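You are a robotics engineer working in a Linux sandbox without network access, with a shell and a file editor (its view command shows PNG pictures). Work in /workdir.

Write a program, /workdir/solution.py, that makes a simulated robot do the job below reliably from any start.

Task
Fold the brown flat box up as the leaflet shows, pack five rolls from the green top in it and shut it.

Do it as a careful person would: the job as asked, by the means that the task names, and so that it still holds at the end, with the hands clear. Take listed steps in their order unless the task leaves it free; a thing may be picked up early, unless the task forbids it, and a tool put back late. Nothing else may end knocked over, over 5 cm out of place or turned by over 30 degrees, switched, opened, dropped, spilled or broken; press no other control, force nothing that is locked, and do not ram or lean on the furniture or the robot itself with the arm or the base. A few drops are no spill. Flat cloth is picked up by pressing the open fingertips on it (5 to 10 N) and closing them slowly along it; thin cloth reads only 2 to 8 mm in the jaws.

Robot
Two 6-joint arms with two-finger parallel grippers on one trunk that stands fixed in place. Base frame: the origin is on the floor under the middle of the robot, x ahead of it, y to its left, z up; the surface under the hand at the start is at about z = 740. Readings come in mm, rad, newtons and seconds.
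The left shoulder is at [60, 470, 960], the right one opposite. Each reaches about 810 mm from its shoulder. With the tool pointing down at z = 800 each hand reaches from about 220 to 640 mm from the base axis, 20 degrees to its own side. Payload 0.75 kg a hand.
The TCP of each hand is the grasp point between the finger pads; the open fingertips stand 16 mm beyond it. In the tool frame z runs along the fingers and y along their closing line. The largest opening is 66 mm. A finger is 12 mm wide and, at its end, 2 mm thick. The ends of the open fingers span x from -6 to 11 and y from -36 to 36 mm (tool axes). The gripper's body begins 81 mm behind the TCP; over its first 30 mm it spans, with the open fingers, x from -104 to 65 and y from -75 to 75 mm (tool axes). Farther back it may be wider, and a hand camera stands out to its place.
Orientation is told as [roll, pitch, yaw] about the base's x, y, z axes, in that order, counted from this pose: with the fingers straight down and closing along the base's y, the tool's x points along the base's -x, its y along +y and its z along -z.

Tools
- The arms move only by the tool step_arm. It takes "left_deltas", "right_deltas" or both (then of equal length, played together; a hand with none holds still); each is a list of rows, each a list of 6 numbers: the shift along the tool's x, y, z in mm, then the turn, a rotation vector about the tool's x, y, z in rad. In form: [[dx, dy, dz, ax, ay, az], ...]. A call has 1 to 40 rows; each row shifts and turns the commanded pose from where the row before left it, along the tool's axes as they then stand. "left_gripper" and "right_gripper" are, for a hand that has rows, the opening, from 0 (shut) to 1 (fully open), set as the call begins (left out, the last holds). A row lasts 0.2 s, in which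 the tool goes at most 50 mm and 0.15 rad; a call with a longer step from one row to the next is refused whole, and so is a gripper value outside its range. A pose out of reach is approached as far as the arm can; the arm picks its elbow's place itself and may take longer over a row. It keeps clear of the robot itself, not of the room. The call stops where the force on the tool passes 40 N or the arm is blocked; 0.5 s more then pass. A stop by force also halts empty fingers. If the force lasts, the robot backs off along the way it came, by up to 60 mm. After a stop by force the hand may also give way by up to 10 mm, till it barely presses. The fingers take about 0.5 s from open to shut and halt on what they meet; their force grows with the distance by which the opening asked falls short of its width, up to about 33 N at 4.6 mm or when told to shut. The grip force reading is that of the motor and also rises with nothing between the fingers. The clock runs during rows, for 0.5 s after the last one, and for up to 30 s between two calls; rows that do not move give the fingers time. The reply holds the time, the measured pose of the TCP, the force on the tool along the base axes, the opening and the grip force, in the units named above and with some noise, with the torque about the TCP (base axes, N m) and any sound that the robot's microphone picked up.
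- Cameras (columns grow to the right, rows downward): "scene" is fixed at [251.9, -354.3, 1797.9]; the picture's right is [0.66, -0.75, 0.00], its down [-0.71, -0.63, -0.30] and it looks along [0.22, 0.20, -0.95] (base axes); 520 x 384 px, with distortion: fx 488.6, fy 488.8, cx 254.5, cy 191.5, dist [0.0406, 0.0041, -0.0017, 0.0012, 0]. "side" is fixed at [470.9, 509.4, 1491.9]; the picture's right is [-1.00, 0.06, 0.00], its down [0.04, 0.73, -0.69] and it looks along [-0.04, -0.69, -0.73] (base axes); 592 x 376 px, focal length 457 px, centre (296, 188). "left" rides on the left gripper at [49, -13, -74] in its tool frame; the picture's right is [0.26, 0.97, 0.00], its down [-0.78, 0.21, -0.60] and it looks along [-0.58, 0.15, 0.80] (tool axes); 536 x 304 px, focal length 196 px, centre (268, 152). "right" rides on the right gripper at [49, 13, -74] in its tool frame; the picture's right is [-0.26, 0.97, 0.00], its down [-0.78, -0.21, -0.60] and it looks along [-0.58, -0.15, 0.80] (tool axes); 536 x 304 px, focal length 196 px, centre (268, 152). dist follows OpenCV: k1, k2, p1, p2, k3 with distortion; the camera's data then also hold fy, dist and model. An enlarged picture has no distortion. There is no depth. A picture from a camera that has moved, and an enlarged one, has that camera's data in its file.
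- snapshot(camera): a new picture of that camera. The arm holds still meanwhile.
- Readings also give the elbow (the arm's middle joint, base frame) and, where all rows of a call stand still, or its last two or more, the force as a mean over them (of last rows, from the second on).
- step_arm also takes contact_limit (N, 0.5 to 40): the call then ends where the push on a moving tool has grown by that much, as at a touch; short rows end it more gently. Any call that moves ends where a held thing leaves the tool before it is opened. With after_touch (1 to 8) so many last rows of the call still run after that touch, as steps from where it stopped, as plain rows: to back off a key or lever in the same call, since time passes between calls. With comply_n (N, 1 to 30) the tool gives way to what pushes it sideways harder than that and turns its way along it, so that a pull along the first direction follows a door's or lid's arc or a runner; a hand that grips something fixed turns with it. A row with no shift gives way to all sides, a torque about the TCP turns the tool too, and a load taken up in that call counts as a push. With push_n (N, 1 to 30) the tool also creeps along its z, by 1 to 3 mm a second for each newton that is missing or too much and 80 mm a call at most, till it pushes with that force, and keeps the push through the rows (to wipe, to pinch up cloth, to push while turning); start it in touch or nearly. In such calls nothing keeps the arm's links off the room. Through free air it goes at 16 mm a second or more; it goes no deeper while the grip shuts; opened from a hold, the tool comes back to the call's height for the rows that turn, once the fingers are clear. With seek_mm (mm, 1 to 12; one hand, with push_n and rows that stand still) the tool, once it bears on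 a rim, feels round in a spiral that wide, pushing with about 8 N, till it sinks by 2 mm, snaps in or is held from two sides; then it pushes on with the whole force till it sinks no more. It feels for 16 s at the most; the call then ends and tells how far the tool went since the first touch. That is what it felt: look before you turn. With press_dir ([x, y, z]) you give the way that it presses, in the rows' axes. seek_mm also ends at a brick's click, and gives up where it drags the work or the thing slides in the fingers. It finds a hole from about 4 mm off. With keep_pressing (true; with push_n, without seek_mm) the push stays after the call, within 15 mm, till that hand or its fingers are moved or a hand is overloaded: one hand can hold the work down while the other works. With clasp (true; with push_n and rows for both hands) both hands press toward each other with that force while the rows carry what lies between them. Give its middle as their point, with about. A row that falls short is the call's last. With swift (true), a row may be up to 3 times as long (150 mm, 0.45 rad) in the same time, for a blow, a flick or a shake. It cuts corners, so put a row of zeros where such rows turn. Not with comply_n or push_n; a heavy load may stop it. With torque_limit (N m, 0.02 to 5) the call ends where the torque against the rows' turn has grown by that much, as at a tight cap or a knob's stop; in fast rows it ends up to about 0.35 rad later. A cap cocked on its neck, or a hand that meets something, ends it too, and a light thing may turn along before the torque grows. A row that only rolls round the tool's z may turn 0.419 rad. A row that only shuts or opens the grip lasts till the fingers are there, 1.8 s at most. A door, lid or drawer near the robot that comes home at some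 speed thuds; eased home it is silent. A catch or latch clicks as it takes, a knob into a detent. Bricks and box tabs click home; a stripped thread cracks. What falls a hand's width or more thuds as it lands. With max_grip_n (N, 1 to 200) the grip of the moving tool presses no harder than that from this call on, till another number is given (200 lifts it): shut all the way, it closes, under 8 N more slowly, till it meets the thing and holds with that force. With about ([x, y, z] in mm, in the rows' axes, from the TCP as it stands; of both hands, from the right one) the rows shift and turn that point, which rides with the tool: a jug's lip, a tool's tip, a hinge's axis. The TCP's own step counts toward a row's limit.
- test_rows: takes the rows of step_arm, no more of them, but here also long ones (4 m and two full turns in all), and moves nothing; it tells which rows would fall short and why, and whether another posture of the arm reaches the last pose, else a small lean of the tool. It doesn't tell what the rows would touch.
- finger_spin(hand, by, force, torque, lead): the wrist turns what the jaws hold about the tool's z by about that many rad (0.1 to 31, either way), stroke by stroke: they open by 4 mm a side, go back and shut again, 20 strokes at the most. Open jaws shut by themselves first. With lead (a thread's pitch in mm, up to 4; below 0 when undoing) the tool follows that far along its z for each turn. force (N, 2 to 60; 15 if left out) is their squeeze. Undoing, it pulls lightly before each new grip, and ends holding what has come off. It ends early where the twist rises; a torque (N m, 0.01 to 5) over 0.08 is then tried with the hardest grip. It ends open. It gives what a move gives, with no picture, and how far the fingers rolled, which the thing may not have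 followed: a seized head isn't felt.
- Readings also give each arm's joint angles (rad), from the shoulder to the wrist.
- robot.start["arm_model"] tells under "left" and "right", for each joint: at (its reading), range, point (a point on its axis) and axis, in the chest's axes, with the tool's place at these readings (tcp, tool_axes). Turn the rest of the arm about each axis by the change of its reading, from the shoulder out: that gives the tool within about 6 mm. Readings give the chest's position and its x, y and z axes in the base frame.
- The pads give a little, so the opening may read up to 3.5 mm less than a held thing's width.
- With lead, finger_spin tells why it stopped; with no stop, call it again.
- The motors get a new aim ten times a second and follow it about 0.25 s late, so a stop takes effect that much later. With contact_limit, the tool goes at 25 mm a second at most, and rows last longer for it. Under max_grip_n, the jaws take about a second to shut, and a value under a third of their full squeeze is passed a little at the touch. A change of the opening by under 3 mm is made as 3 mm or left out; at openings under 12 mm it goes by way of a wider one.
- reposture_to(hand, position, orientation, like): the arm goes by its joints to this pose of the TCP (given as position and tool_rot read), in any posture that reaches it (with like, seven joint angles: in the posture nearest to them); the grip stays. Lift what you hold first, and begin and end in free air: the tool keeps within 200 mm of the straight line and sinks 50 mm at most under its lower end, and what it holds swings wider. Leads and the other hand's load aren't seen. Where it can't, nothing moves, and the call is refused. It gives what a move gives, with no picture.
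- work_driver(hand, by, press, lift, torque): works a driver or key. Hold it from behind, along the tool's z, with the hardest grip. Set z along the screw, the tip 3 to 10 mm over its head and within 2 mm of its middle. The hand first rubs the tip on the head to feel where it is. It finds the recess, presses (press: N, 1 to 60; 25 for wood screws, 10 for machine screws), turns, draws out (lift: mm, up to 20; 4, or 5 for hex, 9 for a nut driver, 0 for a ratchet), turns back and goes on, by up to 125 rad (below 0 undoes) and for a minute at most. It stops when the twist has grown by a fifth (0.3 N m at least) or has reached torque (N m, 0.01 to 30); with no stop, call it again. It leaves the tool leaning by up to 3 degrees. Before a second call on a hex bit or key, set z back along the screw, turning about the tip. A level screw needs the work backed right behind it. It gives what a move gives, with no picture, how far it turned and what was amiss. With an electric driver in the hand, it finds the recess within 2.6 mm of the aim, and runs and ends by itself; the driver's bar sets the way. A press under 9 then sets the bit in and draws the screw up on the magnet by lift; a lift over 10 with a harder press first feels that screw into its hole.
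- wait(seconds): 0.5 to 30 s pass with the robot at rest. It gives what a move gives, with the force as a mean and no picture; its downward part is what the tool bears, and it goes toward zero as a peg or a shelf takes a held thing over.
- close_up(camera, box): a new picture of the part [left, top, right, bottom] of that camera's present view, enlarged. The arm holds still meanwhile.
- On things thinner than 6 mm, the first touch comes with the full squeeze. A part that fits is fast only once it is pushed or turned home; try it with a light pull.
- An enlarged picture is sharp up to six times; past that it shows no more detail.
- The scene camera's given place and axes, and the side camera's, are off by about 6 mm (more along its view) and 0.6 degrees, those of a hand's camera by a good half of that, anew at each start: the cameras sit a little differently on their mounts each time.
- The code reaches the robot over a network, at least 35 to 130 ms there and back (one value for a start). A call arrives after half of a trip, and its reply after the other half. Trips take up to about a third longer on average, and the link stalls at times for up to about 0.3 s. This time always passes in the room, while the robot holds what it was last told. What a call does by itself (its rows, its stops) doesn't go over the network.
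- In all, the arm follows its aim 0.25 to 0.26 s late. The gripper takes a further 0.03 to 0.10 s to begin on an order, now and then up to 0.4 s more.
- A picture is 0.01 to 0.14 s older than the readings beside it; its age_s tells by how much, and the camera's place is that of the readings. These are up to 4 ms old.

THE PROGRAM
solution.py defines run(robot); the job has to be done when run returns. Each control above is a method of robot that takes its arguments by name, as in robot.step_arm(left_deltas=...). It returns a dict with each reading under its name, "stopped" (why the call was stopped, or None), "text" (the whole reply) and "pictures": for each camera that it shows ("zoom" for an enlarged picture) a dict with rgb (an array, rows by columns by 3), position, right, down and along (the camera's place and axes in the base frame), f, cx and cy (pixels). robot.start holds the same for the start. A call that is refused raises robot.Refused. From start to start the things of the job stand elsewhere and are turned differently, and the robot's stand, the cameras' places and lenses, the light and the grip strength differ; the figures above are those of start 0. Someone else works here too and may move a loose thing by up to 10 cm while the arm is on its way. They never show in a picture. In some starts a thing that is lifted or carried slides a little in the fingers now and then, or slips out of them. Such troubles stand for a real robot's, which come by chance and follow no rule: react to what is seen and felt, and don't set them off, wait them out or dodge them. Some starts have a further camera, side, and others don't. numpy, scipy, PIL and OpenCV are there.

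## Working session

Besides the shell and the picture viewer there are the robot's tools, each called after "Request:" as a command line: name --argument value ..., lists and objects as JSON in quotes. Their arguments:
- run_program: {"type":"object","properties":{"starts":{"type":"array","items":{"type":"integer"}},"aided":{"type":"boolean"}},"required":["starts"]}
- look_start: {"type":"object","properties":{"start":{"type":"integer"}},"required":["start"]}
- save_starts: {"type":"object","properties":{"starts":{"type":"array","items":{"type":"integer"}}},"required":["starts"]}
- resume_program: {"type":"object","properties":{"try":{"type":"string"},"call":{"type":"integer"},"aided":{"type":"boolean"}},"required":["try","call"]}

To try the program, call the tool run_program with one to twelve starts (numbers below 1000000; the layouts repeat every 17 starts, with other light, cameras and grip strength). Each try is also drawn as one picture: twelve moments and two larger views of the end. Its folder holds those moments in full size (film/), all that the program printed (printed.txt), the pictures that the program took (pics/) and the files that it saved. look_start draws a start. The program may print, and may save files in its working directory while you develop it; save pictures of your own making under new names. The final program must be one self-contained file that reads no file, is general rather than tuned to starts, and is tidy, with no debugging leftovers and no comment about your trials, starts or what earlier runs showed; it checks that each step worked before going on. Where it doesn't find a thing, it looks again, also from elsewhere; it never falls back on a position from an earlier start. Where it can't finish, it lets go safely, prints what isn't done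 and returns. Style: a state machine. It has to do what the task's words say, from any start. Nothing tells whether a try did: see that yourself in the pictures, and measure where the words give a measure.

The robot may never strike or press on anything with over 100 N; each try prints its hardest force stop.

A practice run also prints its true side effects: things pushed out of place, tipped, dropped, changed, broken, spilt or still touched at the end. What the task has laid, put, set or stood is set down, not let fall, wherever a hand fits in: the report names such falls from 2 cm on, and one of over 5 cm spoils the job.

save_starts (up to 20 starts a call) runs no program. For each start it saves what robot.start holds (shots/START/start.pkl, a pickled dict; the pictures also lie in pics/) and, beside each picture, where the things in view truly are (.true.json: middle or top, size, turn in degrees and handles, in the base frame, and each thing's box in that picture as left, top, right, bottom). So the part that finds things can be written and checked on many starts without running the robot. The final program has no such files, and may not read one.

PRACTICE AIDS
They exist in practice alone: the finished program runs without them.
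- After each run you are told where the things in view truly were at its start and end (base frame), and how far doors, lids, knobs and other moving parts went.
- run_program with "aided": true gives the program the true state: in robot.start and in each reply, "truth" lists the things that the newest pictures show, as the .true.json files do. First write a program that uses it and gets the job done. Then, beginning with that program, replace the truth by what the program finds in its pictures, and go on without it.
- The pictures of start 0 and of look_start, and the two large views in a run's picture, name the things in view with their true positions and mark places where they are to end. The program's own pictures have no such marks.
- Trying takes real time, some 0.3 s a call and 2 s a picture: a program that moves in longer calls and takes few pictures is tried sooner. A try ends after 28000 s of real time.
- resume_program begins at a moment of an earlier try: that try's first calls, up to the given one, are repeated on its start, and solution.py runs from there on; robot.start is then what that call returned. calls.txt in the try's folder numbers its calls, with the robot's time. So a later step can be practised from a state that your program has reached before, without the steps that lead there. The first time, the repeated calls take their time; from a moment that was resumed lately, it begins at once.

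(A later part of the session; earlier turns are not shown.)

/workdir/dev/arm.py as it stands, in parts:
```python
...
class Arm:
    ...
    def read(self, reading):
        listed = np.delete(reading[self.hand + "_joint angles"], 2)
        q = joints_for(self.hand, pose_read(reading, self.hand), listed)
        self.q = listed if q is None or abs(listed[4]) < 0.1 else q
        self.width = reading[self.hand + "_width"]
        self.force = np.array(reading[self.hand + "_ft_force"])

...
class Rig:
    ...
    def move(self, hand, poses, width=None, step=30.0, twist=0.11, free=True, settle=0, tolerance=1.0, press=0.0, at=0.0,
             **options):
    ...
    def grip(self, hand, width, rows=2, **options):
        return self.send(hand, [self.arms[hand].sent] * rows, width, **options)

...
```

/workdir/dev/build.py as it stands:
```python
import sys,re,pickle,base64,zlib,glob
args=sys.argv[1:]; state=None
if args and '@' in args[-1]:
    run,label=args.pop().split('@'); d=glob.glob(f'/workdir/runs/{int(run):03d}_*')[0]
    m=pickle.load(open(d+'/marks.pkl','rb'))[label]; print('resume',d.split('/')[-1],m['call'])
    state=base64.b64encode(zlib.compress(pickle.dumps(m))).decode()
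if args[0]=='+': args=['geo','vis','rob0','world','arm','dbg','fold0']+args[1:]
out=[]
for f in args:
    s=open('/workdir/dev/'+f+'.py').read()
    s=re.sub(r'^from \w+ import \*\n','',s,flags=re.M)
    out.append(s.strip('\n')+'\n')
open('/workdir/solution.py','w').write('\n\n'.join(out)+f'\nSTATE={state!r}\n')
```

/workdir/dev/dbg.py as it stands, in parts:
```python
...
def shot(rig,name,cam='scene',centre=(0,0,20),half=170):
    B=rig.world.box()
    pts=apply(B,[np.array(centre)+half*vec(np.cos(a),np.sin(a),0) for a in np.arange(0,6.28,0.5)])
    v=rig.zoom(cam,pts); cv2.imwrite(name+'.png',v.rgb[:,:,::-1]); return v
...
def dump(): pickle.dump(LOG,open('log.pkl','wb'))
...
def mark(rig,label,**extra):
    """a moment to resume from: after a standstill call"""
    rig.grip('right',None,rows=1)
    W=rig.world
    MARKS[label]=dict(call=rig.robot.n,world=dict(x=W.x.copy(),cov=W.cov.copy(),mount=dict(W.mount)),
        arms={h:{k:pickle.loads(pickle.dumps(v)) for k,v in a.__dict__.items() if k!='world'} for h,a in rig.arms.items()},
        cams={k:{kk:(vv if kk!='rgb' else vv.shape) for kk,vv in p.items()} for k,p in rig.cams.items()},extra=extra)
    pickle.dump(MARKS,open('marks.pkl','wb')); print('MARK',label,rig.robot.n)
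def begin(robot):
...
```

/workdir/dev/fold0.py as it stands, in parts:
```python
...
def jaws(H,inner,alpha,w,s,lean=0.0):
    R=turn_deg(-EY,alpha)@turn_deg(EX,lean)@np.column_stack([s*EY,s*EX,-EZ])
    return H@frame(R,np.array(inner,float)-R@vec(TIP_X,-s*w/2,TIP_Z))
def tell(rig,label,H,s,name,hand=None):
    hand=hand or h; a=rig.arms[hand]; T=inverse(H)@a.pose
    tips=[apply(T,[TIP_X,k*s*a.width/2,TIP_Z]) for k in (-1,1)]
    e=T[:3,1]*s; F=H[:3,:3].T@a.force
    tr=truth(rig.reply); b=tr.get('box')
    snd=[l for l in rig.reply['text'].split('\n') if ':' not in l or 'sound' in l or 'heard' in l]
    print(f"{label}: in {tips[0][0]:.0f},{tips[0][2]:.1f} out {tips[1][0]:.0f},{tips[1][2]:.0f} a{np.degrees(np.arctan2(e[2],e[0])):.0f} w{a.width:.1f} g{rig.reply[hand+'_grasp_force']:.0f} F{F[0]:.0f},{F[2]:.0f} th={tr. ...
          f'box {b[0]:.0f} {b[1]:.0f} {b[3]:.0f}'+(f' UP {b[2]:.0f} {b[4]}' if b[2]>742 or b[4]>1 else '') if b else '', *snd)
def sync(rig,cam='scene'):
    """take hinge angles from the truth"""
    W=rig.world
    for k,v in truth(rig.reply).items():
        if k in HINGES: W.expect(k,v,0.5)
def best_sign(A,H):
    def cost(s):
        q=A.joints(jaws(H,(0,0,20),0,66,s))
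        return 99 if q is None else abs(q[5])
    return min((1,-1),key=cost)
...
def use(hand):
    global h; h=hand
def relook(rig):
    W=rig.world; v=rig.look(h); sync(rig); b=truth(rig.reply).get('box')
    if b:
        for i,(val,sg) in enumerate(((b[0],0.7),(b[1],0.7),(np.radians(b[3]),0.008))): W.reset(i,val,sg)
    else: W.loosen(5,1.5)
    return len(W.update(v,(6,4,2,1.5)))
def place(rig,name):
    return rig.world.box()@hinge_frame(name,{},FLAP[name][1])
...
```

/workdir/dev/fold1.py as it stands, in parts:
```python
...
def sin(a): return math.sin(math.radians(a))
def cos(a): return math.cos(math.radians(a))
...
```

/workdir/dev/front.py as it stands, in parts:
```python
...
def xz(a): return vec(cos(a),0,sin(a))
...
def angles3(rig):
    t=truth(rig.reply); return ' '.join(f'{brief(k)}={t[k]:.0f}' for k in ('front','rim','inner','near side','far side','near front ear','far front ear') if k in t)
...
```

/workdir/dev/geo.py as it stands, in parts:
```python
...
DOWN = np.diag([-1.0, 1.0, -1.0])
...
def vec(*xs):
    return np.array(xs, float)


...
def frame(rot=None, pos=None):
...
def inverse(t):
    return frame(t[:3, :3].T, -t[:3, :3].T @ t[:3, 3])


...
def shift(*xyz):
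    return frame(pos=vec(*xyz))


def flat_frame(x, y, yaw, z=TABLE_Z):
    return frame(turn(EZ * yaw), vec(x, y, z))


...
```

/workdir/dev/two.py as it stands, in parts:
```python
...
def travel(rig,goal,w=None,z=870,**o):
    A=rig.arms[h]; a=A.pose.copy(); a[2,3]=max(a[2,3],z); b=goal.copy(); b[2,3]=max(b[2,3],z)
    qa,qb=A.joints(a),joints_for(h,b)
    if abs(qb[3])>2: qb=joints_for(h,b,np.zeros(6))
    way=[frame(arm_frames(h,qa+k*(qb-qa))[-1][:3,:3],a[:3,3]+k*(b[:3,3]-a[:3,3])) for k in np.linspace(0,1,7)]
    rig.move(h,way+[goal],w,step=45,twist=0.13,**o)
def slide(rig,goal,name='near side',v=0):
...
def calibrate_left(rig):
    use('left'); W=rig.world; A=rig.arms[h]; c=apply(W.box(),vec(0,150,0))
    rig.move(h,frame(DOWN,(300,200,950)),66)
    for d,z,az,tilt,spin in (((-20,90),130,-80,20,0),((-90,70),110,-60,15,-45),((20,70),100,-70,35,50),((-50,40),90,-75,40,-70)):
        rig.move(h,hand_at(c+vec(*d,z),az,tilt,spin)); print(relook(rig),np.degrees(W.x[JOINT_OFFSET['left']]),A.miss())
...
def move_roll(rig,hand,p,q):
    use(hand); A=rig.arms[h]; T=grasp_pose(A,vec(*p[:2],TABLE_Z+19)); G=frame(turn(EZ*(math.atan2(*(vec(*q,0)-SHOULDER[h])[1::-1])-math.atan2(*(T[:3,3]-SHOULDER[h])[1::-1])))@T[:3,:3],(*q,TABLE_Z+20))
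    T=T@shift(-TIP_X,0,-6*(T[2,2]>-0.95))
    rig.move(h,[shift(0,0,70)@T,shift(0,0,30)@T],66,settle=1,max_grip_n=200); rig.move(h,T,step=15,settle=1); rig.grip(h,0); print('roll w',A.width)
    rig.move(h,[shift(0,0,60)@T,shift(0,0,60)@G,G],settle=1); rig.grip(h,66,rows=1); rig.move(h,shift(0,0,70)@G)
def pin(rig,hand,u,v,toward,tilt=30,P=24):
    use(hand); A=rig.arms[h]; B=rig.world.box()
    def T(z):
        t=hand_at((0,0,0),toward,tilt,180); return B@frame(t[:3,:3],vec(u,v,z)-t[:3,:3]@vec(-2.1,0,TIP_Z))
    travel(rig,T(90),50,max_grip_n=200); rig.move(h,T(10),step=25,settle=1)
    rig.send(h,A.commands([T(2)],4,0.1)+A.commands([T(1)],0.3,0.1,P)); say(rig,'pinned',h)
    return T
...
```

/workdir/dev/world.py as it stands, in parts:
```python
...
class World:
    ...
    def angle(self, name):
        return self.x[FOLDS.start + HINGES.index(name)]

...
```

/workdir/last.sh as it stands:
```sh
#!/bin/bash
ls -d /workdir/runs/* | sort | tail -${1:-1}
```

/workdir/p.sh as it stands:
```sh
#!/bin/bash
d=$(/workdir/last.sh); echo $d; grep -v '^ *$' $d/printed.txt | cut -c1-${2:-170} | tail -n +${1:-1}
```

```bash
cd /workdir; ./p.sh 1 130
```

```text
/workdir/runs/031_start2
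LEVER near side 0 8
down: in -6,-0.8 out 60,-3 a-2 w66.1 g0 F-2,15 th=0.2 box 426 -327 0
grip: in -4,-0.6 out 55,-3 a-2 w59.7 g7 F-2,16 th=0.2 box 424 -327 0
half: in -0,-0.5 out 44,12 a16 w46.0 g1 F5,8 th=1.5 box 421 -325 0
back: in -1,-0.5 out 43,6 a8 w44.8 g0 F-4,6 th=1.5 box 421 -325 0
up: in -5,66.4 out 60,71 a4 w65.7 g0 F3,-8 th=1.6 box 428 -324 0
  miss [1.  1.5 1.1]
  resync 0.8000000000000043
LEVER near side 2 8
down: in -8,-0.8 out 58,-3 a-2 w65.7 g0 F1,20 th=1.6 box 428 -324 0
grip: in -6,-0.7 out 54,-3 a-2 w60.4 g7 F1,17 th=1.6 box 426 -324 0
half: in -4,-0.9 out 52,15 a16 w58.5 g5 F9,18 th=22.6 box 425 -324 0
rolled: in -2,-0.8 out 44,30 a34 w55.5 g5 F12,15 th=42.3 box 425 -324 0
back: in 1,-0.2 out 50,18 a21 w51.3 g0 F-4,-0 th=17.4 box 428 -324 0
up: in -3,63.9 out 63,69 a5 w66.1 g0 F2,-8 th=17.4 box 431 -325 0
  miss [-3.2 -2.5 -0.9]
  resync 0.8000000000000114
SCOOP near side 17 13 43
astride: in 14,6.8 out 56,-2 a-12 w42.9 g0 F5,-2 th=17.4 box 431 -325 0
t17 w29: in 21,5.2 out 49,-1 a-12 w28.1 g7 F-4,5 th=16.0 box 430 -324 0
t38 w15: in 26,19.1 out 39,16 a-12 w13.7 g12 F1,-1 th=35.4 box 432 -324 -1
t58 w8: in 20,30.2 out 27,29 a-12 w6.8 g21 F2,-5 th=53.3 box 433 -325 0
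t78 w3: in 7,36.6 out 10,36 a-12 w2.7 g33 F1,-3 th=70.9 box 436 -324 0
top: in -23,28.7 out -22,30 a35 w1.9 g33 F11,5 th=124.1 box 432 -322 0
back: in 7,38.0 out 9,38 a-12 w1.9 g33 F-7,4 th=77.6 box 432 -322 0
up: in -7,75.8 out 32,68 a-11 w39.9 g0 F2,-9 th=62.9 box 432 -322 0
CREASE near side 63 0
astride: in 1,36.1 out 32,29 a-12 w31.9 g0 F-2,5 th=62.9 box 432 -322 0
grip: in 8,36.5 out 10,36 a-12 w1.9 g33 F8,2 th=77.4 box 430 -324 0
top: in -32,20.0 out -31,22 a51 w1.9 g33 F14,6 th=137.8 box 438 -321 0
open: in -40,9.8 out -31,20 a48 w13.7 g4 F-9,5 th=139.0 box 439 -321 0
open: in -52,5.5 out -32,18 a31 w23.9 g5 F-7,7 th=139.8 box 441 -322 0
flat154: in -57,9.5 out -34,17 a18 w23.9 g6 F-3,17 th=143.0 box 441 -322 0
flat163: in -60,10.8 out -36,16 a11 w24.7 g8 F1,30 th=146.0 box 441 -322 0
STOPPED stopped in row 3 (right hand): the force on the tool passed its limit at 50 N (the readings are from after the stop); the 
flat173: in -59,15.9 out -36,18 a4 w22.8 g1 F11,6 th=143.8 box 443 -321 0
up: in -26,65.3 out -1,68 a5 w25.8 g0 F-10,-4 th=83.9 box 456 -321 -2
MARK near 71
LEVER far side 0 8
down: in -8,-3.3 out 57,-6 a-3 w65.0 g0 F10,25 th=0.8 box 456 -321 -2
grip: in -7,-3.3 out 56,-6 a-2 w63.1 g4 F-3,22 th=0.8 box 458 -321 -2
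half: in 1,-1.6 out 43,10 a15 w43.7 g0 F12,14 th=0.6 box 463 -319 -2
back: in -4,-2.0 out 39,4 a8 w43.7 g0 F-12,7 th=0.6 box 460 -320 -2
up: in -4,60.9 out 62,65 a4 w65.7 g0 F-3,-7 th=0.6 box 456 -320 -1
  miss [ 2.6  0.5 -4.5]
  resync 0.7999999999999972
LEVER far side 1 8
down: in -5,-2.5 out 61,-4 a-1 w66.1 g1 F-3,20 th=0.6 box 456 -320 -1
grip: in -3,-2.6 out 54,-5 a-2 w56.6 g7 F-8,22 th=0.6 box 458 -320 -1
half: in -4,-1.2 out 48,14 a16 w54.3 g8 F15,14 th=18.8 box 454 -320 -2
rolled: in -6,-0.1 out 39,29 a33 w53.2 g5 F12,13 th=36.8 box 451 -320 -3
back: in -4,-1.0 out 38,14 a19 w44.5 g0 F-12,12 th=13.6 box 452 -319 -3
up: in -6,57.7 out 60,62 a3 w66.1 g0 F-3,-7 th=13.6 box 452 -319 -2
  miss [-2.9 -0.8 -7.9]
  resync 0.9000000000000057
SCOOP far side 14 10 41
Traceback (most recent call last):
  File "solution.py", line 1164, in run
    side(rig,'far side',173)
    ~~~~^^^^^^^^^^^^^^^^^^^^
  File "solution.py", line 1157, in side
    scoop(rig,name)
    ~~~~~^^^^^^^^^^
  File "solution.py", line 934, in scoop
    H,s=hover(rig,name,lambda H,s,z:shift(0,0,z)@H@shift(6,0,0)@inverse(H)@edge_pose(H,L,th,a0,g,w,s),w,g+18)
        ~~~~~^^^^^^^^^^^^^^^^^^^^^^^^^^^^^^^^^^^^^^^^^^^^^^^^^^^^^^^^^^^^^^^^^^^^^^^^^^^^^^^^^^^^^^^^^^^^^^^^
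  File "solution.py", line 836, in hover
    rig.move(h,goal,w,max_grip_n=200)
    ~~~~~~~~^^^^^^^^^^^^^^^^^^^^^^^^^
  File "solution.py", line 654, in move
    self.send(hand, arm.commands(poses if isinstance(poses, list) else [poses], step, twist, press, at), width, **options)
                    ~~~~~~~~~~~~^^^^^^^^^^^^^^^^^^^^^^^^^^^^^^^^^^^^^^^^^^^^^^^^^^^^^^^^^^^^^^^^^^^^^^^
  File "solution.py", line 577, in commands
    raise RuntimeError("out of reach")
RuntimeError: out of reach
```

```bash
cd /workdir/dev; cat > front2.py <<'E'
from two import *
def front_up(rig):
    W=rig.world
    use('left'); A=rig.arms[h]; H=place(rig,'front'); s=best_sign(A,H)
    def outer(p,a=-35,w=66): return jaws(H,p-w*xz(a),a,w,s)
    T=lambda l:tell(rig,l+' '+angles3(rig),H,s,'front')
    travel(rig,outer(vec(135,0,50)),66); relook(rig); H=place(rig,'front')
    rig.move(h,[outer(vec(125,0,15)),outer(vec(118,0,4))],step=12,settle=2); T('near')
    rig.move(h,outer(vec(116,0,0)),step=2,free=False,press=3,at=s*33); T('down')
    rig.move(h,outer(vec(103,0,0)),step=3,free=False,press=3,at=s*33); T('push')
    rim=vec(52.9,0,0)
    for ls in ((5,10,15),(25,35,45,55)):
        rig.move(h,[outer(rim+np.interp(l,(10,40),(50,47))*xz(l)) for l in ls],step=3,free=False); T(f'l{ls[-1]}')
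    rig.move(h,outer(rim+8*xz(55)+2*xz(-35)),step=6,free=False); T('slid')
    def on_wall(b): return outer(np.interp(b,(0,30),(57,50))*xz(b)+1.35*xz(b-90)+vec(0,0,np.interp(b,(0,20),(6,1.5))),np.interp(b,(0,45),(-35,-40)))
    for bs in ((5,10,20,30,45),(55,65,75,85,96)):
        rig.move(h,[on_wall(b) for b in bs],step=4,free=False); T(f'b{bs[-1]}')
    shot(rig,'up')
    rig.move(h,[on_wall(b) for b in (80,65,50)]+[H@shift(25,0,0)@inverse(H)@on_wall(45)],step=8,free=False); T('off')
    sync(rig)
E
cat > e18.py <<'E'
from front2 import *
def run(robot):
  try:
    rig=begin(robot); W=rig.world
    slide(rig,flat_frame(400,-280,0))
    rig.move('right',frame(DOWN,(350,-420,950)))
    calibrate_left(rig)
    for p,q in (((347,76),(300,290)),((447,82),(400,290)),((310,-24),(310,200)),((440,-20),(440,200))):
        move_roll(rig,'left',p,q)
    rig.move('left',frame(DOWN,(300,250,950)))
    slide(rig,flat_frame(385,-100,0))
    pin(rig,'right',0,-35,90)
    mark(rig,'B')
    front_up(rig)
    mark(rig,'raised')
  finally:
    dump(); print(' '*2600)
E
python3 build.py + fold1 ear front two front2 e18 "25@near back ear"
```

```text
resume 025_start2 298
```

Request:
resume_program --try "025_start2" --call 298 --aided true

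```text
start 2: the program ran to its end; ended at 550 s after 85 calls; force stops 1, the hardest at 40 N; side effects: band box is still touched; picture: runs/032_start2/film.png
truly, at the start (base frame, mm): brown flat box middle [435.0, -249.0, 741.0], turned 179.0 degrees; roll middle [347.0, 76.0, 750.0], turned -33.0 degrees; brown flat box inside top [435.0, -250.0, 743.0], turned 179.0 degrees; roll middle [310.0, -24.0, 750.0], turned -65.0 degrees; roll middle [440.0, -20.0, 750.0], turned 10.0 degrees; roll middle [447.0, 82.0, 750.0], turned 29.0 degrees; roll middle [556.0, 22.0, 750.0], turned 82.0 degrees; brown flat box right side middle [302.0, -246.0, 741.0], turned to 0.0 degrees (shut 90.0, open 0.0); brown flat box front wall middle [437.0, -140.0, 741.0], turned to -0.0 degrees (shut 90.0, open 0.0); brown flat box back wall middle [433.0, -357.0, 741.0], turned to -0.0 degrees (shut 90.0, open 0.0); brown flat box right front ear middle [304.0, -139.0, 741.0], turned to -0.0 degrees (shut 90.0, open 0.0); brown flat box wall top middle [438.0, -111.0, 741.0], turned to -0.0 degrees (shut 90.0, open 0.0); brown flat box right back ear middle [300.0, -354.0, 741.0], turned to 0.0 degrees (shut 90.0, open 0.0); brown flat box inner wall middle [438.0, -81.0, 741.0], turned to -0.0 degrees (shut 90.0, open 0.0); brown flat box left side middle [568.0, -251.0, 741.0], turned to 0.0 degrees (shut 90.0, open 0.0); brown flat box left front ear middle [570.0, -144.0, 741.0], turned to -0.0 degrees (shut 90.0, open 0.0)
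truly, at the end (base frame, mm): brown flat box middle [390.0, -152.0, 741.0], turned 175.0 degrees; roll middle [301.0, 292.0, 750.0], turned -16.0 degrees; brown flat box inside top [390.0, -154.0, 743.0], turned 175.0 degrees; roll middle [395.0, 292.0, 750.0], turned 46.0 degrees; roll middle [310.0, 202.0, 750.0], turned -48.0 degrees; roll middle [442.0, 201.0, 750.0], turned 27.0 degrees; roll middle [556.0, 22.0, 750.0], turned 82.0 degrees; brown flat box inner wall middle [402.0, -1.0, 780.0], turned to 28.5 degrees (shut 90.0, open 0.0); brown flat box wall top middle [400.0, -17.0, 756.0], turned to 17.5 degrees (shut 90.0, open 0.0); brown flat box front wall middle [398.0, -45.0, 748.0], turned to 13.6 degrees (shut 90.0, open 0.0); brown flat box back wall middle [381.0, -260.0, 741.0], turned to -0.0 degrees (shut 90.0, open 0.0); brown flat box right side middle [279.0, -144.0, 768.0], turned to 79.7 degrees (shut 90.0, open 0.0); brown flat box left side middle [503.0, -161.0, 767.0], turned to 73.8 degrees (shut 90.0, open 0.0); brown flat box right front ear middle [313.0, -58.0, 773.0], turned to 70.4 degrees (shut 90.0, open 0.0); brown flat box right back ear middle [298.0, -236.0, 772.0], turned to 65.5 degrees (shut 90.0, open 0.0); brown flat box left back ear middle [470.0, -249.0, 775.0], turned to 67.5 degrees (shut 90.0, open 0.0)
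truly, parts that move: brown flat box right side turns from 90 (shut) to 0 (open) degrees: 0 at the start, 0 to 84 on the way, 79.7 at the end; brown flat box front wall turns from 90 (shut) to 0 (open) degrees: -0 at the start, -0 to 32.1 on the way, 13.6 at the end; brown flat box back wall turns from 90 (shut) to 0 (open) degrees: -0 at the start, -0.3 to 0.2 on the way, -0 at the end; brown flat box right front ear turns from 90 (shut) to 0 (open) degrees: -0 at the start, -0 to 70.5 on the way, 70.4 at the end; brown flat box wall top turns from 90 (shut) to 0 (open) degrees: -0 at the start, -0 to 38.2 on the way, 17.5 at the end; brown flat box right back ear turns from 90 (shut) to 0 (open) degrees: 0 at the start, 0 to 66.7 on the way, 65.5 at the end; brown flat box inner wall turns from 90 (shut) to 0 (open) degrees: -0 at the start, -0 to 37.8 on the way, 28.5 at the end; brown flat box left side turns from 90 (shut) to 0 (open) degrees: 0 at the start, 0 to 73.8 on the way, 73.8 at the end
```

```bash
cd /workdir; ./p.sh 1 150
```

```text
/workdir/runs/032_start2
slid [ 400.4 -283.5] -0.4330878990879249
215 [-1.3 -0.   0.1  3.3  0.9  3.6] (np.float64(6.821997760324624), 0.8297612312080925)
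273 [-1.3 -0.1  0.2  3.3  0.8  3.7] (np.float64(2.294829473586349), 0.3620793094217379)
134 [-1.3 -0.1  0.2  3.3  0.7  3.8] (np.float64(10.763705330107285), 1.102598735691285)
146 [-1.2 -0.1  0.3  3.2  0.6  3.7] (np.float64(4.6964546941160386), 0.4433476491995358)
roll w 52.1
roll w 51.7
roll w 51.7
roll w 52.8
slid [ 386.  -103.3] -0.5395631075873129
522 pinned: tips[-24.9 -32.7   3.2][ 24.9 -31.7   3.8] w49.8 g0.1 F[ 2.  8. 29.] FBE=68 FFE=66 FS=74 front=1 NBE=67 NFE=70 NS=80 387 -105 741 0 0
MARK B 368
near front=0 rim=0 inner=-0 NS=80 FS=74 FFE=66: in 63,43.4 out 117,6 a-35 w65.7 g0 F-6,-8 th=0.5 box 387 -105 0
down front=0 rim=0 inner=-0 NS=80 FS=74 FFE=66: in 63,36.6 out 117,-1 a-35 w65.7 g0 F13,10 th=0.5 box 387 -105 0
push front=0 rim=0 inner=-0 NS=80 FS=74 FFE=66: in 55,36.4 out 109,-1 a-34 w66.1 g1 F20,14 th=0.5 box 387 -106 0
l15 front=3 rim=3 inner=2 NS=80 FS=74 FFE=66: in 53,46.2 out 108,9 a-34 w66.1 g1 F11,-7 th=3.1 box 387 -106 -1
l55 front=1 rim=38 inner=17 NS=80 NFE=70 FFE=66: in 29,84.4 out 83,46 a-35 w66.1 g1 F10,-2 th=0.9 box 388 -108 -1
STOPPED stopped in row 4 (left hand): the force on the tool passed its limit at 40 N (the readings are from after the stop); the commanded pose is now
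slid front=-0 rim=37 inner=28 NS=80 NFE=70 FFE=66: in 21,87.8 out 75,49 a-36 w66.1 g1 F-2,2 th=-0.0 box 390 -111 -2
b45 front=19 rim=27 inner=38 NS=80 NFE=70 FFE=66: in -7,76.0 out 44,34 a-39 w66.1 g0 F7,-8 th=19.3 box 392 -118 -4
b96 front=32 rim=24 inner=36 NS=80 FS=74 NFE=70 FFE=65: in -48,87.4 out 3,46 a-39 w66.1 g1 F15,1 th=32.1 box 390 -152 -5
off front=14 rim=18 inner=28 NS=80 FS=74 NFE=70: in 13,80.3 out 64,38 a-40 w65.7 g0 F-10,-7 th=13.6 box 390 -152 -5
MARK raised 383
```

```bash
cd /workdir/dev; cat > front2.py <<'E'
from two import *
def lip_point(b,l,r,off=0):
    """on the lip's outer face, r from the rim's crease"""
    return 52.9*xz(b)+7*xz(b+min(0.75*l,90))+(r-7)*xz(b+l)+(1.35+off)*xz(b+l-90)
def front_up(rig):
    W=rig.world
    use('left'); A=rig.arms[h]; H=place(rig,'front'); s=best_sign(A,H)
    def outer(p,a=-35,w=66): return jaws(H,p-w*xz(a),a,w,s)
    T=lambda l:tell(rig,l+' '+angles3(rig),H,s,'front')
    travel(rig,outer(vec(135,0,50)),66); relook(rig); H=place(rig,'front')
    rig.move(h,[outer(vec(125,0,15)),outer(vec(118,0,4))],step=12,settle=2); T('near')
    rig.move(h,outer(vec(116,0,0)),step=2,free=False,press=3,at=s*33); T('down')
    rig.move(h,outer(vec(104,0,0)),step=3,free=False,press=3,at=s*33); T('push')
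    rim=vec(52.9,0,0)
    rig.move(h,[outer(rim+np.interp(l,(10,40),(51,51))*xz(l)) for l in (5,10,15,25,35,45)],step=3,free=False); T(f'l45')
    rig.move(h,[outer(rim+51*xz(30)),outer(rim+66*xz(20)),outer(vec(122,0,12))],step=8,free=False); T('off'); relook(rig); H=place(rig,'front')
    l0=W.angle('rim')+W.angle('inner'); g=min((lip_point(0,l0,57.5)[2]-2)/sin(50),32)
    def tip(b,l): return lip_point(b,l,57.5)-g*xz(max(b+l,50))
    rig.move(h,[outer(tip(0,l0)+vec(20,0,1)),outer(tip(0,l0)+vec(4,0,0))],step=10,settle=1); T(f'under g{g:.0f}')
    for path in (((0,l0),(0,35),(5,45),(20,45)),((35,45),(50,45),(65,45),(80,45),(92,45))):
        rig.move(h,[outer(tip(b,l)) for b,l in path],step=5,free=False); T(f'{path[-1]}')
    rig.move(h,[outer(tip(b,l)) for b,l in ((70,35),(50,25))]+[outer(tip(45,22)+vec(25,0,0))],step=10,free=False); T('off')
    sync(rig)
def roll2(rig):
    use('left'); W=rig.world; A=rig.arms[h]; b0=W.angle('front'); l0=W.angle('rim')+W.angle('inner')
    H=place(rig,'front'); s=best_sign(A,H); H=H@shift(0,15*np.sign(H[0,1])*-1,0)
    lean=max((-15,15),key=lambda l:jaws(H,(0,0,0),0,0,s,l)[0,2])
    T=lambda l:tell(rig,l+' '+angles3(rig),H,s,'front')
    def pose(p,a,w): return jaws(H,p+3*xz(a),a,w,s,lean)
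    rig.move(h,[pose(lip_point(b0,l0,17,35),-45,40),pose(lip_point(b0,l0,17,12),-45,40)],40,step=15,settle=1); T('at')
    for path,w in ((((b0,l0,17,-45),(60,30,17,-40),(75,33,17,-35)),40),(((85,36,17,-30),(94,40,17,-25)),50),(((94,55,20,-25),(94,70,26,-22)),60),(((93,85,32,-20),(92,100,38,-20)),60)):
        rig.move(h,[pose(lip_point(b,l,r),a,w) for b,l,r,a in path],w,step=4,free=False,settle=1,tolerance=3); T(f'{path[-1]} {lip_point(*path[-1][:3])}')
    for l,a in ((110,-20),(125,-15),(140,-10),(155,-6),(168,-3),(180,0)):
        p=lip_point(90,l,40); p=p+3*xz(a)*np.clip((150-l)/40,0,1); w=(1.35-p[0])/cos(a)
        rig.move(h,jaws(H,p,a,w,s,lean),w if l<180 else 0,step=4,twist=0.06,free=False,press=np.interp(l,(100,180),(6,2)),at=-s*w/2,max_grip_n=200); T(f'l{l:.0f} w{w:.0f} p{p[0]:.0f},{p[2]:.0f}')
    rig.grip(h,40,rows=1); T('open'); rig.move(h,shift(0,0,70)@A.pose); T('up'); sync(rig)
E
cat > e19.py <<'E'
from front2 import *
def run(robot):
  try:
    rig=begin(robot); W=rig.world
    front_up(rig)
    mark(rig,'raised')
    roll2(rig)
    mark(rig,'rolled')
  finally:
    dump(); print(' '*2600)
E
python3 build.py + fold1 ear front two front2 e19 "32@B"
```

```text
resume 032_start2 368
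```

Request:
resume_program --try "032_start2" --call 368 --aided true

```text
start 2: the program ran to its end; ended at 582 s after 33 calls; force stops 1, the hardest at 42 N; side effects: band box is still touched; picture: runs/033_start2/film.png
truly, at the start (base frame, mm): brown flat box middle [435.0, -249.0, 741.0], turned 179.0 degrees; roll middle [347.0, 76.0, 750.0], turned -33.0 degrees; brown flat box inside top [435.0, -250.0, 743.0], turned 179.0 degrees; roll middle [310.0, -24.0, 750.0], turned -65.0 degrees; roll middle [440.0, -20.0, 750.0], turned 10.0 degrees; roll middle [447.0, 82.0, 750.0], turned 29.0 degrees; roll middle [556.0, 22.0, 750.0], turned 82.0 degrees; brown flat box right side middle [302.0, -246.0, 741.0], turned to 0.0 degrees (shut 90.0, open 0.0); brown flat box front wall middle [437.0, -140.0, 741.0], turned to -0.0 degrees (shut 90.0, open 0.0); brown flat box back wall middle [433.0, -357.0, 741.0], turned to -0.0 degrees (shut 90.0, open 0.0); brown flat box right front ear middle [304.0, -139.0, 741.0], turned to -0.0 degrees (shut 90.0, open 0.0); brown flat box wall top middle [438.0, -111.0, 741.0], turned to -0.0 degrees (shut 90.0, open 0.0); brown flat box right back ear middle [300.0, -354.0, 741.0], turned to 0.0 degrees (shut 90.0, open 0.0); brown flat box inner wall middle [438.0, -81.0, 741.0], turned to -0.0 degrees (shut 90.0, open 0.0); brown flat box left side middle [568.0, -251.0, 741.0], turned to 0.0 degrees (shut 90.0, open 0.0); brown flat box left front ear middle [570.0, -144.0, 741.0], turned to -0.0 degrees (shut 90.0, open 0.0)
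truly, at the end (base frame, mm): brown flat box middle [385.0, -104.0, 741.0], turned -179.0 degrees; roll middle [301.0, 292.0, 750.0], turned -16.0 degrees; brown flat box inside top [385.0, -106.0, 743.0], turned -179.0 degrees; roll middle [395.0, 292.0, 750.0], turned 46.0 degrees; roll middle [442.0, 201.0, 750.0], turned 27.0 degrees; roll middle [556.0, 22.0, 750.0], turned 82.0 degrees; brown flat box back wall middle [386.0, -213.0, 741.0], turned to 0.0 degrees (shut 90.0, open 0.0); brown flat box right back ear middle [302.0, -195.0, 772.0], turned to 66.5 degrees (shut 90.0, open 0.0); brown flat box left back ear middle [474.0, -192.0, 775.0], turned to 68.0 degrees (shut 90.0, open 0.0); brown flat box right front ear middle [301.0, -17.0, 772.0], turned to 70.5 degrees (shut 90.0, open 0.0); brown flat box front wall middle [384.0, 4.0, 741.0], turned to -0.0 degrees (shut 90.0, open 0.0); brown flat box wall top middle [384.0, 34.0, 742.0], turned to 2.6 degrees (shut 90.0, open 0.0); brown flat box right side middle [274.0, -105.0, 768.0], turned to 80.3 degrees (shut 90.0, open 0.0); brown flat box left side middle [499.0, -103.0, 767.0], turned to 73.8 degrees (shut 90.0, open 0.0); brown flat box left front ear middle [473.0, -13.0, 774.0], turned to 65.7 degrees (shut 90.0, open 0.0); brown flat box inner wall middle [383.0, 63.0, 742.0], turned to -1.4 degrees (shut 90.0, open 0.0)
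truly, parts that move: brown flat box right side turns from 90 (shut) to 0 (open) degrees: 0 at the start, 0 to 84 on the way, 80.3 at the end; brown flat box front wall turns from 90 (shut) to 0 (open) degrees: -0 at the start, -0 to 7 on the way, -0 at the end; brown flat box back wall turns from 90 (shut) to 0 (open) degrees: -0 at the start, -0.3 to 0.2 on the way, 0 at the end; brown flat box right front ear turns from 90 (shut) to 0 (open) degrees: -0 at the start, -0 to 70.5 on the way, 70.5 at the end; brown flat box wall top turns from 90 (shut) to 0 (open) degrees: -0 at the start, -0 to 16.9 on the way, 2.6 at the end; brown flat box right back ear turns from 90 (shut) to 0 (open) degrees: 0 at the start, 0 to 66.7 on the way, 66.5 at the end; brown flat box inner wall turns from 90 (shut) to 0 (open) degrees: -0 at the start, -1.4 to 14.6 on the way, -1.4 at the end; brown flat box left side turns from 90 (shut) to 0 (open) degrees: 0 at the start, 0 to 73.8 on the way, 73.8 at the end
```

```bash
cd /workdir; ./p.sh 1 190
```

```text
/workdir/runs/033_start2
near front=0 rim=0 inner=-0 NS=80 FS=74 FFE=66: in 63,44.7 out 117,7 a-35 w65.7 g0 F-7,-7 th=0.5 box 387 -105 0
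down front=0 rim=0 inner=-0 NS=80 FS=74 FFE=66: in 62,36.5 out 116,-1 a-35 w65.7 g0 F10,10 th=0.5 box 387 -105 0
push front=0 rim=0 inner=-0 NS=80 FS=74 FFE=66: in 55,36.6 out 110,-1 a-34 w66.1 g0 F19,13 th=0.5 box 387 -106 0
l45 front=7 rim=17 inner=15 NS=80 FS=74 FFE=66: in 42,76.6 out 96,39 a-34 w66.1 g0 F14,-4 th=7.0 box 387 -107 -1
off front=-0 rim=4 inner=0 NS=80 FS=74 NFE=70: in 69,49.9 out 122,12 a-35 w65.7 g0 F-3,4 th=-0.0 box 388 -107 -1
under g1 front=-0 rim=4 inner=0 NS=80 FS=74 FFE=66: in 58,42.4 out 112,5 a-35 w65.7 g0 F-6,-8 th=-0.0 box 388 -107 -1
(20, 45) front=-0 rim=4 inner=0 NS=80 FS=74 FFE=66: in 22,110.4 out 76,72 a-35 w65.7 g0 F2,-8 th=-0.0 box 388 -108 -1
(92, 45) front=-0 rim=4 NS=80 FS=74 NFE=70 FFE=66: in -94,128.2 out -40,91 a-34 w65.7 g0 F18,-0 th=-0.0 box 388 -108 -1
off front=-0 rim=4 inner=0 NS=80 FS=74 FFE=66: in 32,129.2 out 86,92 a-35 w65.7 g0 F-11,-4 th=-0.0 box 388 -108 -1
MARK raised 384
STOPPED stopped in row 12 (left hand): the force on the tool passed its limit at 42 N (the readings are from after the stop); the commanded pose is now the measured one
at front=-0 rim=0 inner=-0 NS=80 NFE=70 FFE=66: in 54,31.4 out 80,2 a-48 w39.1 g0 F2,3 th=-0.0 box 388 -108 -1
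(75, 33, 17, -35) [10.7  0.  67.9] front=-0 rim=3 inner=-1 NS=80 NFE=70 FFE=66: in 12,67.2 out 45,44 a-35 w39.9 g0 F1,-6 th=-0.0 box 385 -104 1
(94, 40, 17, -25) [-13.6   0.   66.7] front=-0 rim=3 inner=-1 NS=80 NFE=70 FFE=66: in -11,67.1 out 35,46 a-24 w49.8 g0 F-1,-5 th=-0.0 box 385 -104 1
(94, 70, 26, -22) [-27.4   0.   63.2] front=-0 rim=3 inner=-1 NS=80 NFE=70 FFE=66: in -25,65.2 out 30,43 a-22 w59.7 g0 F-3,-6 th=-0.0 box 385 -104 1
(92, 100, 38, -20) [-39.3   0.   49.3] front=-0 rim=3 inner=-1 NS=80 NFE=70 FFE=66: in -35,45.9 out 22,26 a-20 w59.7 g0 F13,3 th=-0.0 box 385 -104 1
l110 w39 p-36,43 front=-0 rim=3 inner=-1 NS=80 NFE=70 FFE=66: in -25,26.0 out 13,14 a-17 w39.9 g0 F15,3 th=-0.0 box 385 -104 1
l125 w36 p-33,35 front=-0 rim=3 inner=-1 NS=80 NFE=70 FFE=66: in -25,20.5 out 10,13 a-13 w35.7 g0 F16,3 th=-0.0 box 385 -104 1
l140 w30 p-29,28 front=-0 rim=3 inner=-1 NS=80 NFE=70 FFE=66: in -22,15.9 out 8,12 a-9 w29.6 g0 F17,2 th=-0.0 box 385 -104 1
l155 w24 p-22,24 front=-0 rim=3 inner=-1 NS=80 NFE=70 FFE=66: in -17,12.9 out 7,11 a-5 w23.9 g0 F19,4 th=-0.0 box 385 -104 1
l168 w17 p-15,21 front=-0 rim=3 inner=-1 NS=80 NFE=70 FFE=66: in -11,12.0 out 6,11 a-2 w16.7 g0 F19,2 th=-0.0 box 385 -104 1
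l180 w10 p-8,20 front=-0 rim=3 inner=-1 NS=80 NFE=70 FFE=66: in 0,11.9 out 0,12 a1 w0.0 g25 F20,2 th=-0.0 box 385 -104 1
open front=-0 rim=3 inner=-1 NS=80 NFE=70 FFE=66: in -20,11.6 out 20,12 a1 w39.9 g0 F17,2 th=-0.0 box 385 -104 1
up front=-0 rim=3 NS=80 FS=74 NFE=70 FFE=66: in -20,85.0 out 20,86 a1 w39.9 g0 F3,-7 th=-0.0 box 385 -104 1
MARK rolled 401
```

```bash
cd /workdir/dev; python3 - <<'E'
s=open('front2.py').read()
a=s.index("    travel(rig,outer(vec(135"); b=s.index("def roll2")
s=s[:a]+'''    travel(rig,outer(vec(135,0,50),-20),66); relook(rig); H=place(rig,'front')
    rig.move(h,[outer(vec(125,0,15),-20),outer(vec(118,0,4),-20)],step=12,settle=2); T('near')
    rig.move(h,outer(vec(116,0,-0.5),-20),step=2,free=False,press=3,at=s*33); T('down')
    rig.move(h,outer(vec(104,0,-0.5),-20),step=3,free=False,press=3,at=s*33); T('push')
    rim=vec(52.9,0,0)
    for ls in ((5,10,15,25,35),(45,55,68)):
        rig.move(h,[outer(rim+np.interp(l,(10,70),(51,50))*xz(l),np.interp(l,(20,70),(-20,0))) for l in ls],step=3,free=False); T(f'l{ls[-1]}')
    rig.move(h,[outer(rim+53*xz(50),-10),outer(rim+62*xz(40),-15),outer(rim+72*xz(30),-25),outer(vec(128,0,12))],step=8,free=False); T('off'); relook(rig); H=place(rig,'front')
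    l0=W.angle('rim')+W.angle('inner'); g=min((lip_point(0,l0,57.5)[2]-2)/sin(50),32)
    assert g>5
    def tip(b,l): return lip_point(b,l,57.5)-g*xz(max(b+l,50))
    rig.move(h,[outer(tip(0,l0)+vec(20,0,1)),outer(tip(0,l0)+vec(4,0,0))],step=10,settle=1); T(f'under g{g:.0f}')
    rig.move(h,[outer(tip(b,l)) for b,l in ((0,l0),(0,35),(5,50))],step=5,free=False); T('on')
    for path in (((10,45,20),(20,42,14)),((35,38,14),(50,36,14),(65,36,14),(80,36,14),(94,36,14))):
        rig.move(h,[outer(lip_point(*p)) for p in path],step=5,free=False); T(f'{path[-1]}')
    rig.move(h,[outer(lip_point(b,l,14)) for b,l in ((70,30),(50,25))]+[outer(lip_point(45,22,14,25))],step=10,free=False); T('off')
    sync(rig)
'''+s[b:]
s=s.replace("    H=place(rig,'front'); s=best_sign(A,H); H=H@shift(0,15","    assert b0>30\n    H=place(rig,'front'); s=best_sign(A,H); H=H@shift(0,15")
open('front2.py','w').write(s)
E
python3 build.py + fold1 ear front two front2 e19 "32@B"
```

```text
resume 032_start2 368
```

Request:
resume_program --try "032_start2" --call 368 --aided true

```text
start 2: the program ran to its end; ended at 575 s after 33 calls; force stops 0; side effects: band box is still touched; band box inner is still touched; picture: runs/034_start2/film.png
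truly, at the start (base frame, mm): brown flat box middle [435.0, -249.0, 741.0], turned 179.0 degrees; roll middle [347.0, 76.0, 750.0], turned -33.0 degrees; brown flat box inside top [435.0, -250.0, 743.0], turned 179.0 degrees; roll middle [310.0, -24.0, 750.0], turned -65.0 degrees; roll middle [440.0, -20.0, 750.0], turned 10.0 degrees; roll middle [447.0, 82.0, 750.0], turned 29.0 degrees; roll middle [556.0, 22.0, 750.0], turned 82.0 degrees; brown flat box right side middle [302.0, -246.0, 741.0], turned to 0.0 degrees (shut 90.0, open 0.0); brown flat box front wall middle [437.0, -140.0, 741.0], turned to -0.0 degrees (shut 90.0, open 0.0); brown flat box back wall middle [433.0, -357.0, 741.0], turned to -0.0 degrees (shut 90.0, open 0.0); brown flat box right front ear middle [304.0, -139.0, 741.0], turned to -0.0 degrees (shut 90.0, open 0.0); brown flat box wall top middle [438.0, -111.0, 741.0], turned to -0.0 degrees (shut 90.0, open 0.0); brown flat box right back ear middle [300.0, -354.0, 741.0], turned to 0.0 degrees (shut 90.0, open 0.0); brown flat box inner wall middle [438.0, -81.0, 741.0], turned to -0.0 degrees (shut 90.0, open 0.0); brown flat box left side middle [568.0, -251.0, 741.0], turned to 0.0 degrees (shut 90.0, open 0.0); brown flat box left front ear middle [570.0, -144.0, 741.0], turned to -0.0 degrees (shut 90.0, open 0.0)
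truly, at the end (base frame, mm): brown flat box middle [388.0, -110.0, 741.0], turned 178.0 degrees; roll middle [301.0, 292.0, 750.0], turned -16.0 degrees; brown flat box inside top [388.0, -111.0, 743.0], turned 178.0 degrees; roll middle [395.0, 292.0, 750.0], turned 46.0 degrees; roll middle [310.0, 202.0, 750.0], turned -48.0 degrees; roll middle [442.0, 201.0, 750.0], turned 27.0 degrees; roll middle [556.0, 22.0, 750.0], turned 82.0 degrees; brown flat box inner wall middle [391.0, -11.0, 825.0], turned to 2.3 degrees (shut 90.0, open 0.0); brown flat box wall top middle [391.0, -12.0, 795.0], turned to 14.4 degrees (shut 90.0, open 0.0); brown flat box back wall middle [386.0, -218.0, 741.0], turned to 0.2 degrees (shut 90.0, open 0.0); brown flat box front wall middle [391.0, -20.0, 767.0], turned to 72.1 degrees (shut 90.0, open 0.0); brown flat box right back ear middle [296.0, -197.0, 775.0], turned to 66.5 degrees (shut 90.0, open 0.0); brown flat box left back ear middle [477.0, -201.0, 776.0], turned to 68.0 degrees (shut 90.0, open 0.0); brown flat box right front ear middle [303.0, -25.0, 776.0], turned to 82.4 degrees (shut 90.0, open 0.0); brown flat box right side middle [273.0, -107.0, 767.0], turned to 70.3 degrees (shut 90.0, open 0.0); brown flat box left side middle [505.0, -113.0, 766.0], turned to 68.4 degrees (shut 90.0, open 0.0)
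truly, parts that move: brown flat box right side turns from 90 (shut) to 0 (open) degrees: 0 at the start, 0 to 80.3 on the way, 70.3 at the end; brown flat box front wall turns from 90 (shut) to 0 (open) degrees: -0 at the start, -0 to 90.9 on the way, 72.1 at the end; brown flat box back wall turns from 90 (shut) to 0 (open) degrees: -0 at the start, -0 to 0.2 on the way, 0.2 at the end; brown flat box right front ear turns from 90 (shut) to 0 (open) degrees: -0 at the start, -0 to 96.6 on the way, 82.4 at the end; brown flat box wall top turns from 90 (shut) to 0 (open) degrees: -0 at the start, -0 to 44.9 on the way, 14.4 at the end; brown flat box right back ear turns from 90 (shut) to 0 (open) degrees: 0 at the start, 0 to 66.6 on the way, 66.5 at the end; brown flat box inner wall turns from 90 (shut) to 0 (open) degrees: -0 at the start, -4.3 to 15.3 on the way, 2.3 at the end; brown flat box left side turns from 90 (shut) to 0 (open) degrees: 0 at the start, 0 to 73.8 on the way, 68.4 at the end
```

```bash
cd /workdir; ./p.sh 1 190
```

```text
/workdir/runs/034_start2
near front=0 rim=0 inner=-0 NS=80 NFE=70 FFE=66: in 55,26.0 out 117,4 a-20 w65.7 g0 F-1,2 th=0.5 box 387 -105 0
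down front=0 rim=0 inner=-0 NS=80 NFE=70 FFE=66: in 54,21.2 out 117,-1 a-20 w66.1 g0 F8,9 th=0.5 box 387 -105 0
push front=0 rim=0 inner=-0 NS=80 NFE=70 FFE=66: in 47,20.3 out 109,-1 a-19 w66.1 g1 F17,9 th=0.5 box 387 -105 0
l35 front=8 rim=7 inner=7 NS=80 NFE=70 FFE=66: in 40,40.0 out 104,25 a-13 w66.1 g1 F22,2 th=7.7 box 387 -106 -1
l68 front=2 rim=45 inner=15 NS=80 NFE=70 FFE=66: in 12,48.7 out 78,48 a-0 w66.1 g1 F23,4 th=1.6 box 388 -108 -1
off front=-0 rim=19 inner=2 NS=80 FS=74 NFE=70: in 74,51.2 out 127,13 a-35 w65.7 g0 F-3,4 th=-0.0 box 388 -108 -1
under g21 front=-0 rim=19 inner=2 NS=80 NFE=70 FFE=66: in 43,40.1 out 97,2 a-35 w65.7 g0 F9,4 th=-0.0 box 388 -108 -1
on front=11 rim=31 inner=6 NS=80 NFE=70 FFE=66: in 24,71.9 out 78,34 a-35 w66.1 g0 F4,-8 th=10.8 box 388 -108 -1
(20, 42, 14) front=13 rim=34 inner=7 NS=80 NFE=70 FFE=66: in 10,62.8 out 64,25 a-34 w66.1 g1 F16,3 th=13.1 box 388 -108 -1
(94, 36, 14) front=91 rim=26 inner=4 NS=73 NFE=97 FFE=98: in -63,103.3 out -8,66 a-35 w66.1 g0 F17,4 th=90.9 box 388 -108 -1
off front=43 rim=20 inner=3 NS=73 NFE=72 FFE=67: in 12,82.8 out 65,45 a-35 w65.7 g0 F-11,-5 th=43.1 box 388 -109 -1
MARK raised 385
at front=32 rim=15 inner=1 NS=73 FS=70 NFE=72: in 58,46.7 out 86,18 a-45 w39.9 g0 F8,5 th=31.9 box 388 -109 -1
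(75, 33, 17, -35) [10.7  0.  67.9] front=43 rim=15 inner=1 NS=73 NFE=72 FFE=67: in 13,67.2 out 45,44 a-35 w39.9 g1 F10,4 th=42.8 box 388 -109 -1
(94, 40, 17, -25) [-13.6   0.   66.7] front=51 rim=15 inner=1 NS=72 NFE=74 FFE=72: in -10,65.7 out 35,45 a-25 w50.2 g1 F14,2 th=50.9 box 388 -109 -1
(94, 70, 26, -22) [-27.4   0.   63.2] front=52 rim=16 inner=1 NS=72 NFE=74 FFE=72: in -23,62.5 out 32,40 a-22 w60.0 g0 F14,2 th=51.9 box 388 -109 -1
(92, 100, 38, -20) [-39.3   0.   49.3] front=61 rim=16 inner=1 NS=71 NFE=78 FFE=77: in -38,50.6 out 18,30 a-20 w60.0 g1 F-15,-7 th=61.2 box 388 -109 -1
l110 w39 p-36,43 front=68 rim=17 inner=1 NS=71 NFE=81 FFE=80: in -27,38.0 out 11,25 a-18 w39.9 g2 F21,10 th=68.2 box 388 -109 -1
l125 w36 p-33,35 front=73 rim=16 inner=0 NS=71 NFE=83 FFE=82: in -28,35.7 out 8,27 a-14 w37.2 g4 F21,12 th=72.9 box 388 -109 -1
l140 w30 p-29,28 front=80 rim=11 inner=-1 NS=71 NFE=86 FFE=85: in -26,33.6 out 4,28 a-10 w31.2 g4 F22,13 th=79.5 box 388 -109 -1
l155 w24 p-22,24 front=84 rim=8 inner=-3 NS=71 NFE=87 FFE=87: in -22,31.8 out 2,29 a-6 w24.3 g3 F21,14 th=83.7 box 388 -109 -1
l168 w17 p-15,21 front=87 rim=6 inner=-4 NS=71 NFE=88 FFE=88: in -16,30.6 out 1,30 a-3 w17.1 g3 F20,13 th=86.7 box 388 -109 -1
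l180 w10 p-8,20 front=90 rim=-0 inner=-4 NS=71 NFE=90 FFE=90: in -4,29.6 out -2,30 a-0 w1.9 g33 F23,14 th=90.5 box 388 -110 -2
open front=70 rim=28 inner=8 NS=71 NFE=82 FFE=81: in -23,25.1 out 17,25 a-0 w39.9 g0 F16,9 th=69.6 box 388 -110 -2
up front=72 rim=14 inner=2 NS=70 FS=68 NFE=82: in -23,100.6 out 16,100 a-0 w39.9 g0 F4,-7 th=72.1 box 388 -110 -2
MARK rolled 401
```

```bash
cd /workdir/dev; python3 - <<'E'
s=open('front2.py').read()
s=s.replace("    rig.move(h,[pose(lip_point(b0,l0,17,35),-45,40),","    rig.move(h,[shift(0,0,45)@A.pose,pose(lip_point(b0,l0,70,50),-45,40)])\n    rig.move(h,[pose(lip_point(b0,l0,30,35),-45,40),")
open('front2.py','w').write(s)
E
cat > e20.py <<'E'
from front2 import *
def run(robot):
  try:
    rig=begin(robot); W=rig.world
    roll2(rig)
    mark(rig,'rolled')
  finally:
    dump(); print(' '*2600)
E
python3 build.py + fold1 ear front two front2 e20 "34@raised"
```

```text
resume 034_start2 385
```

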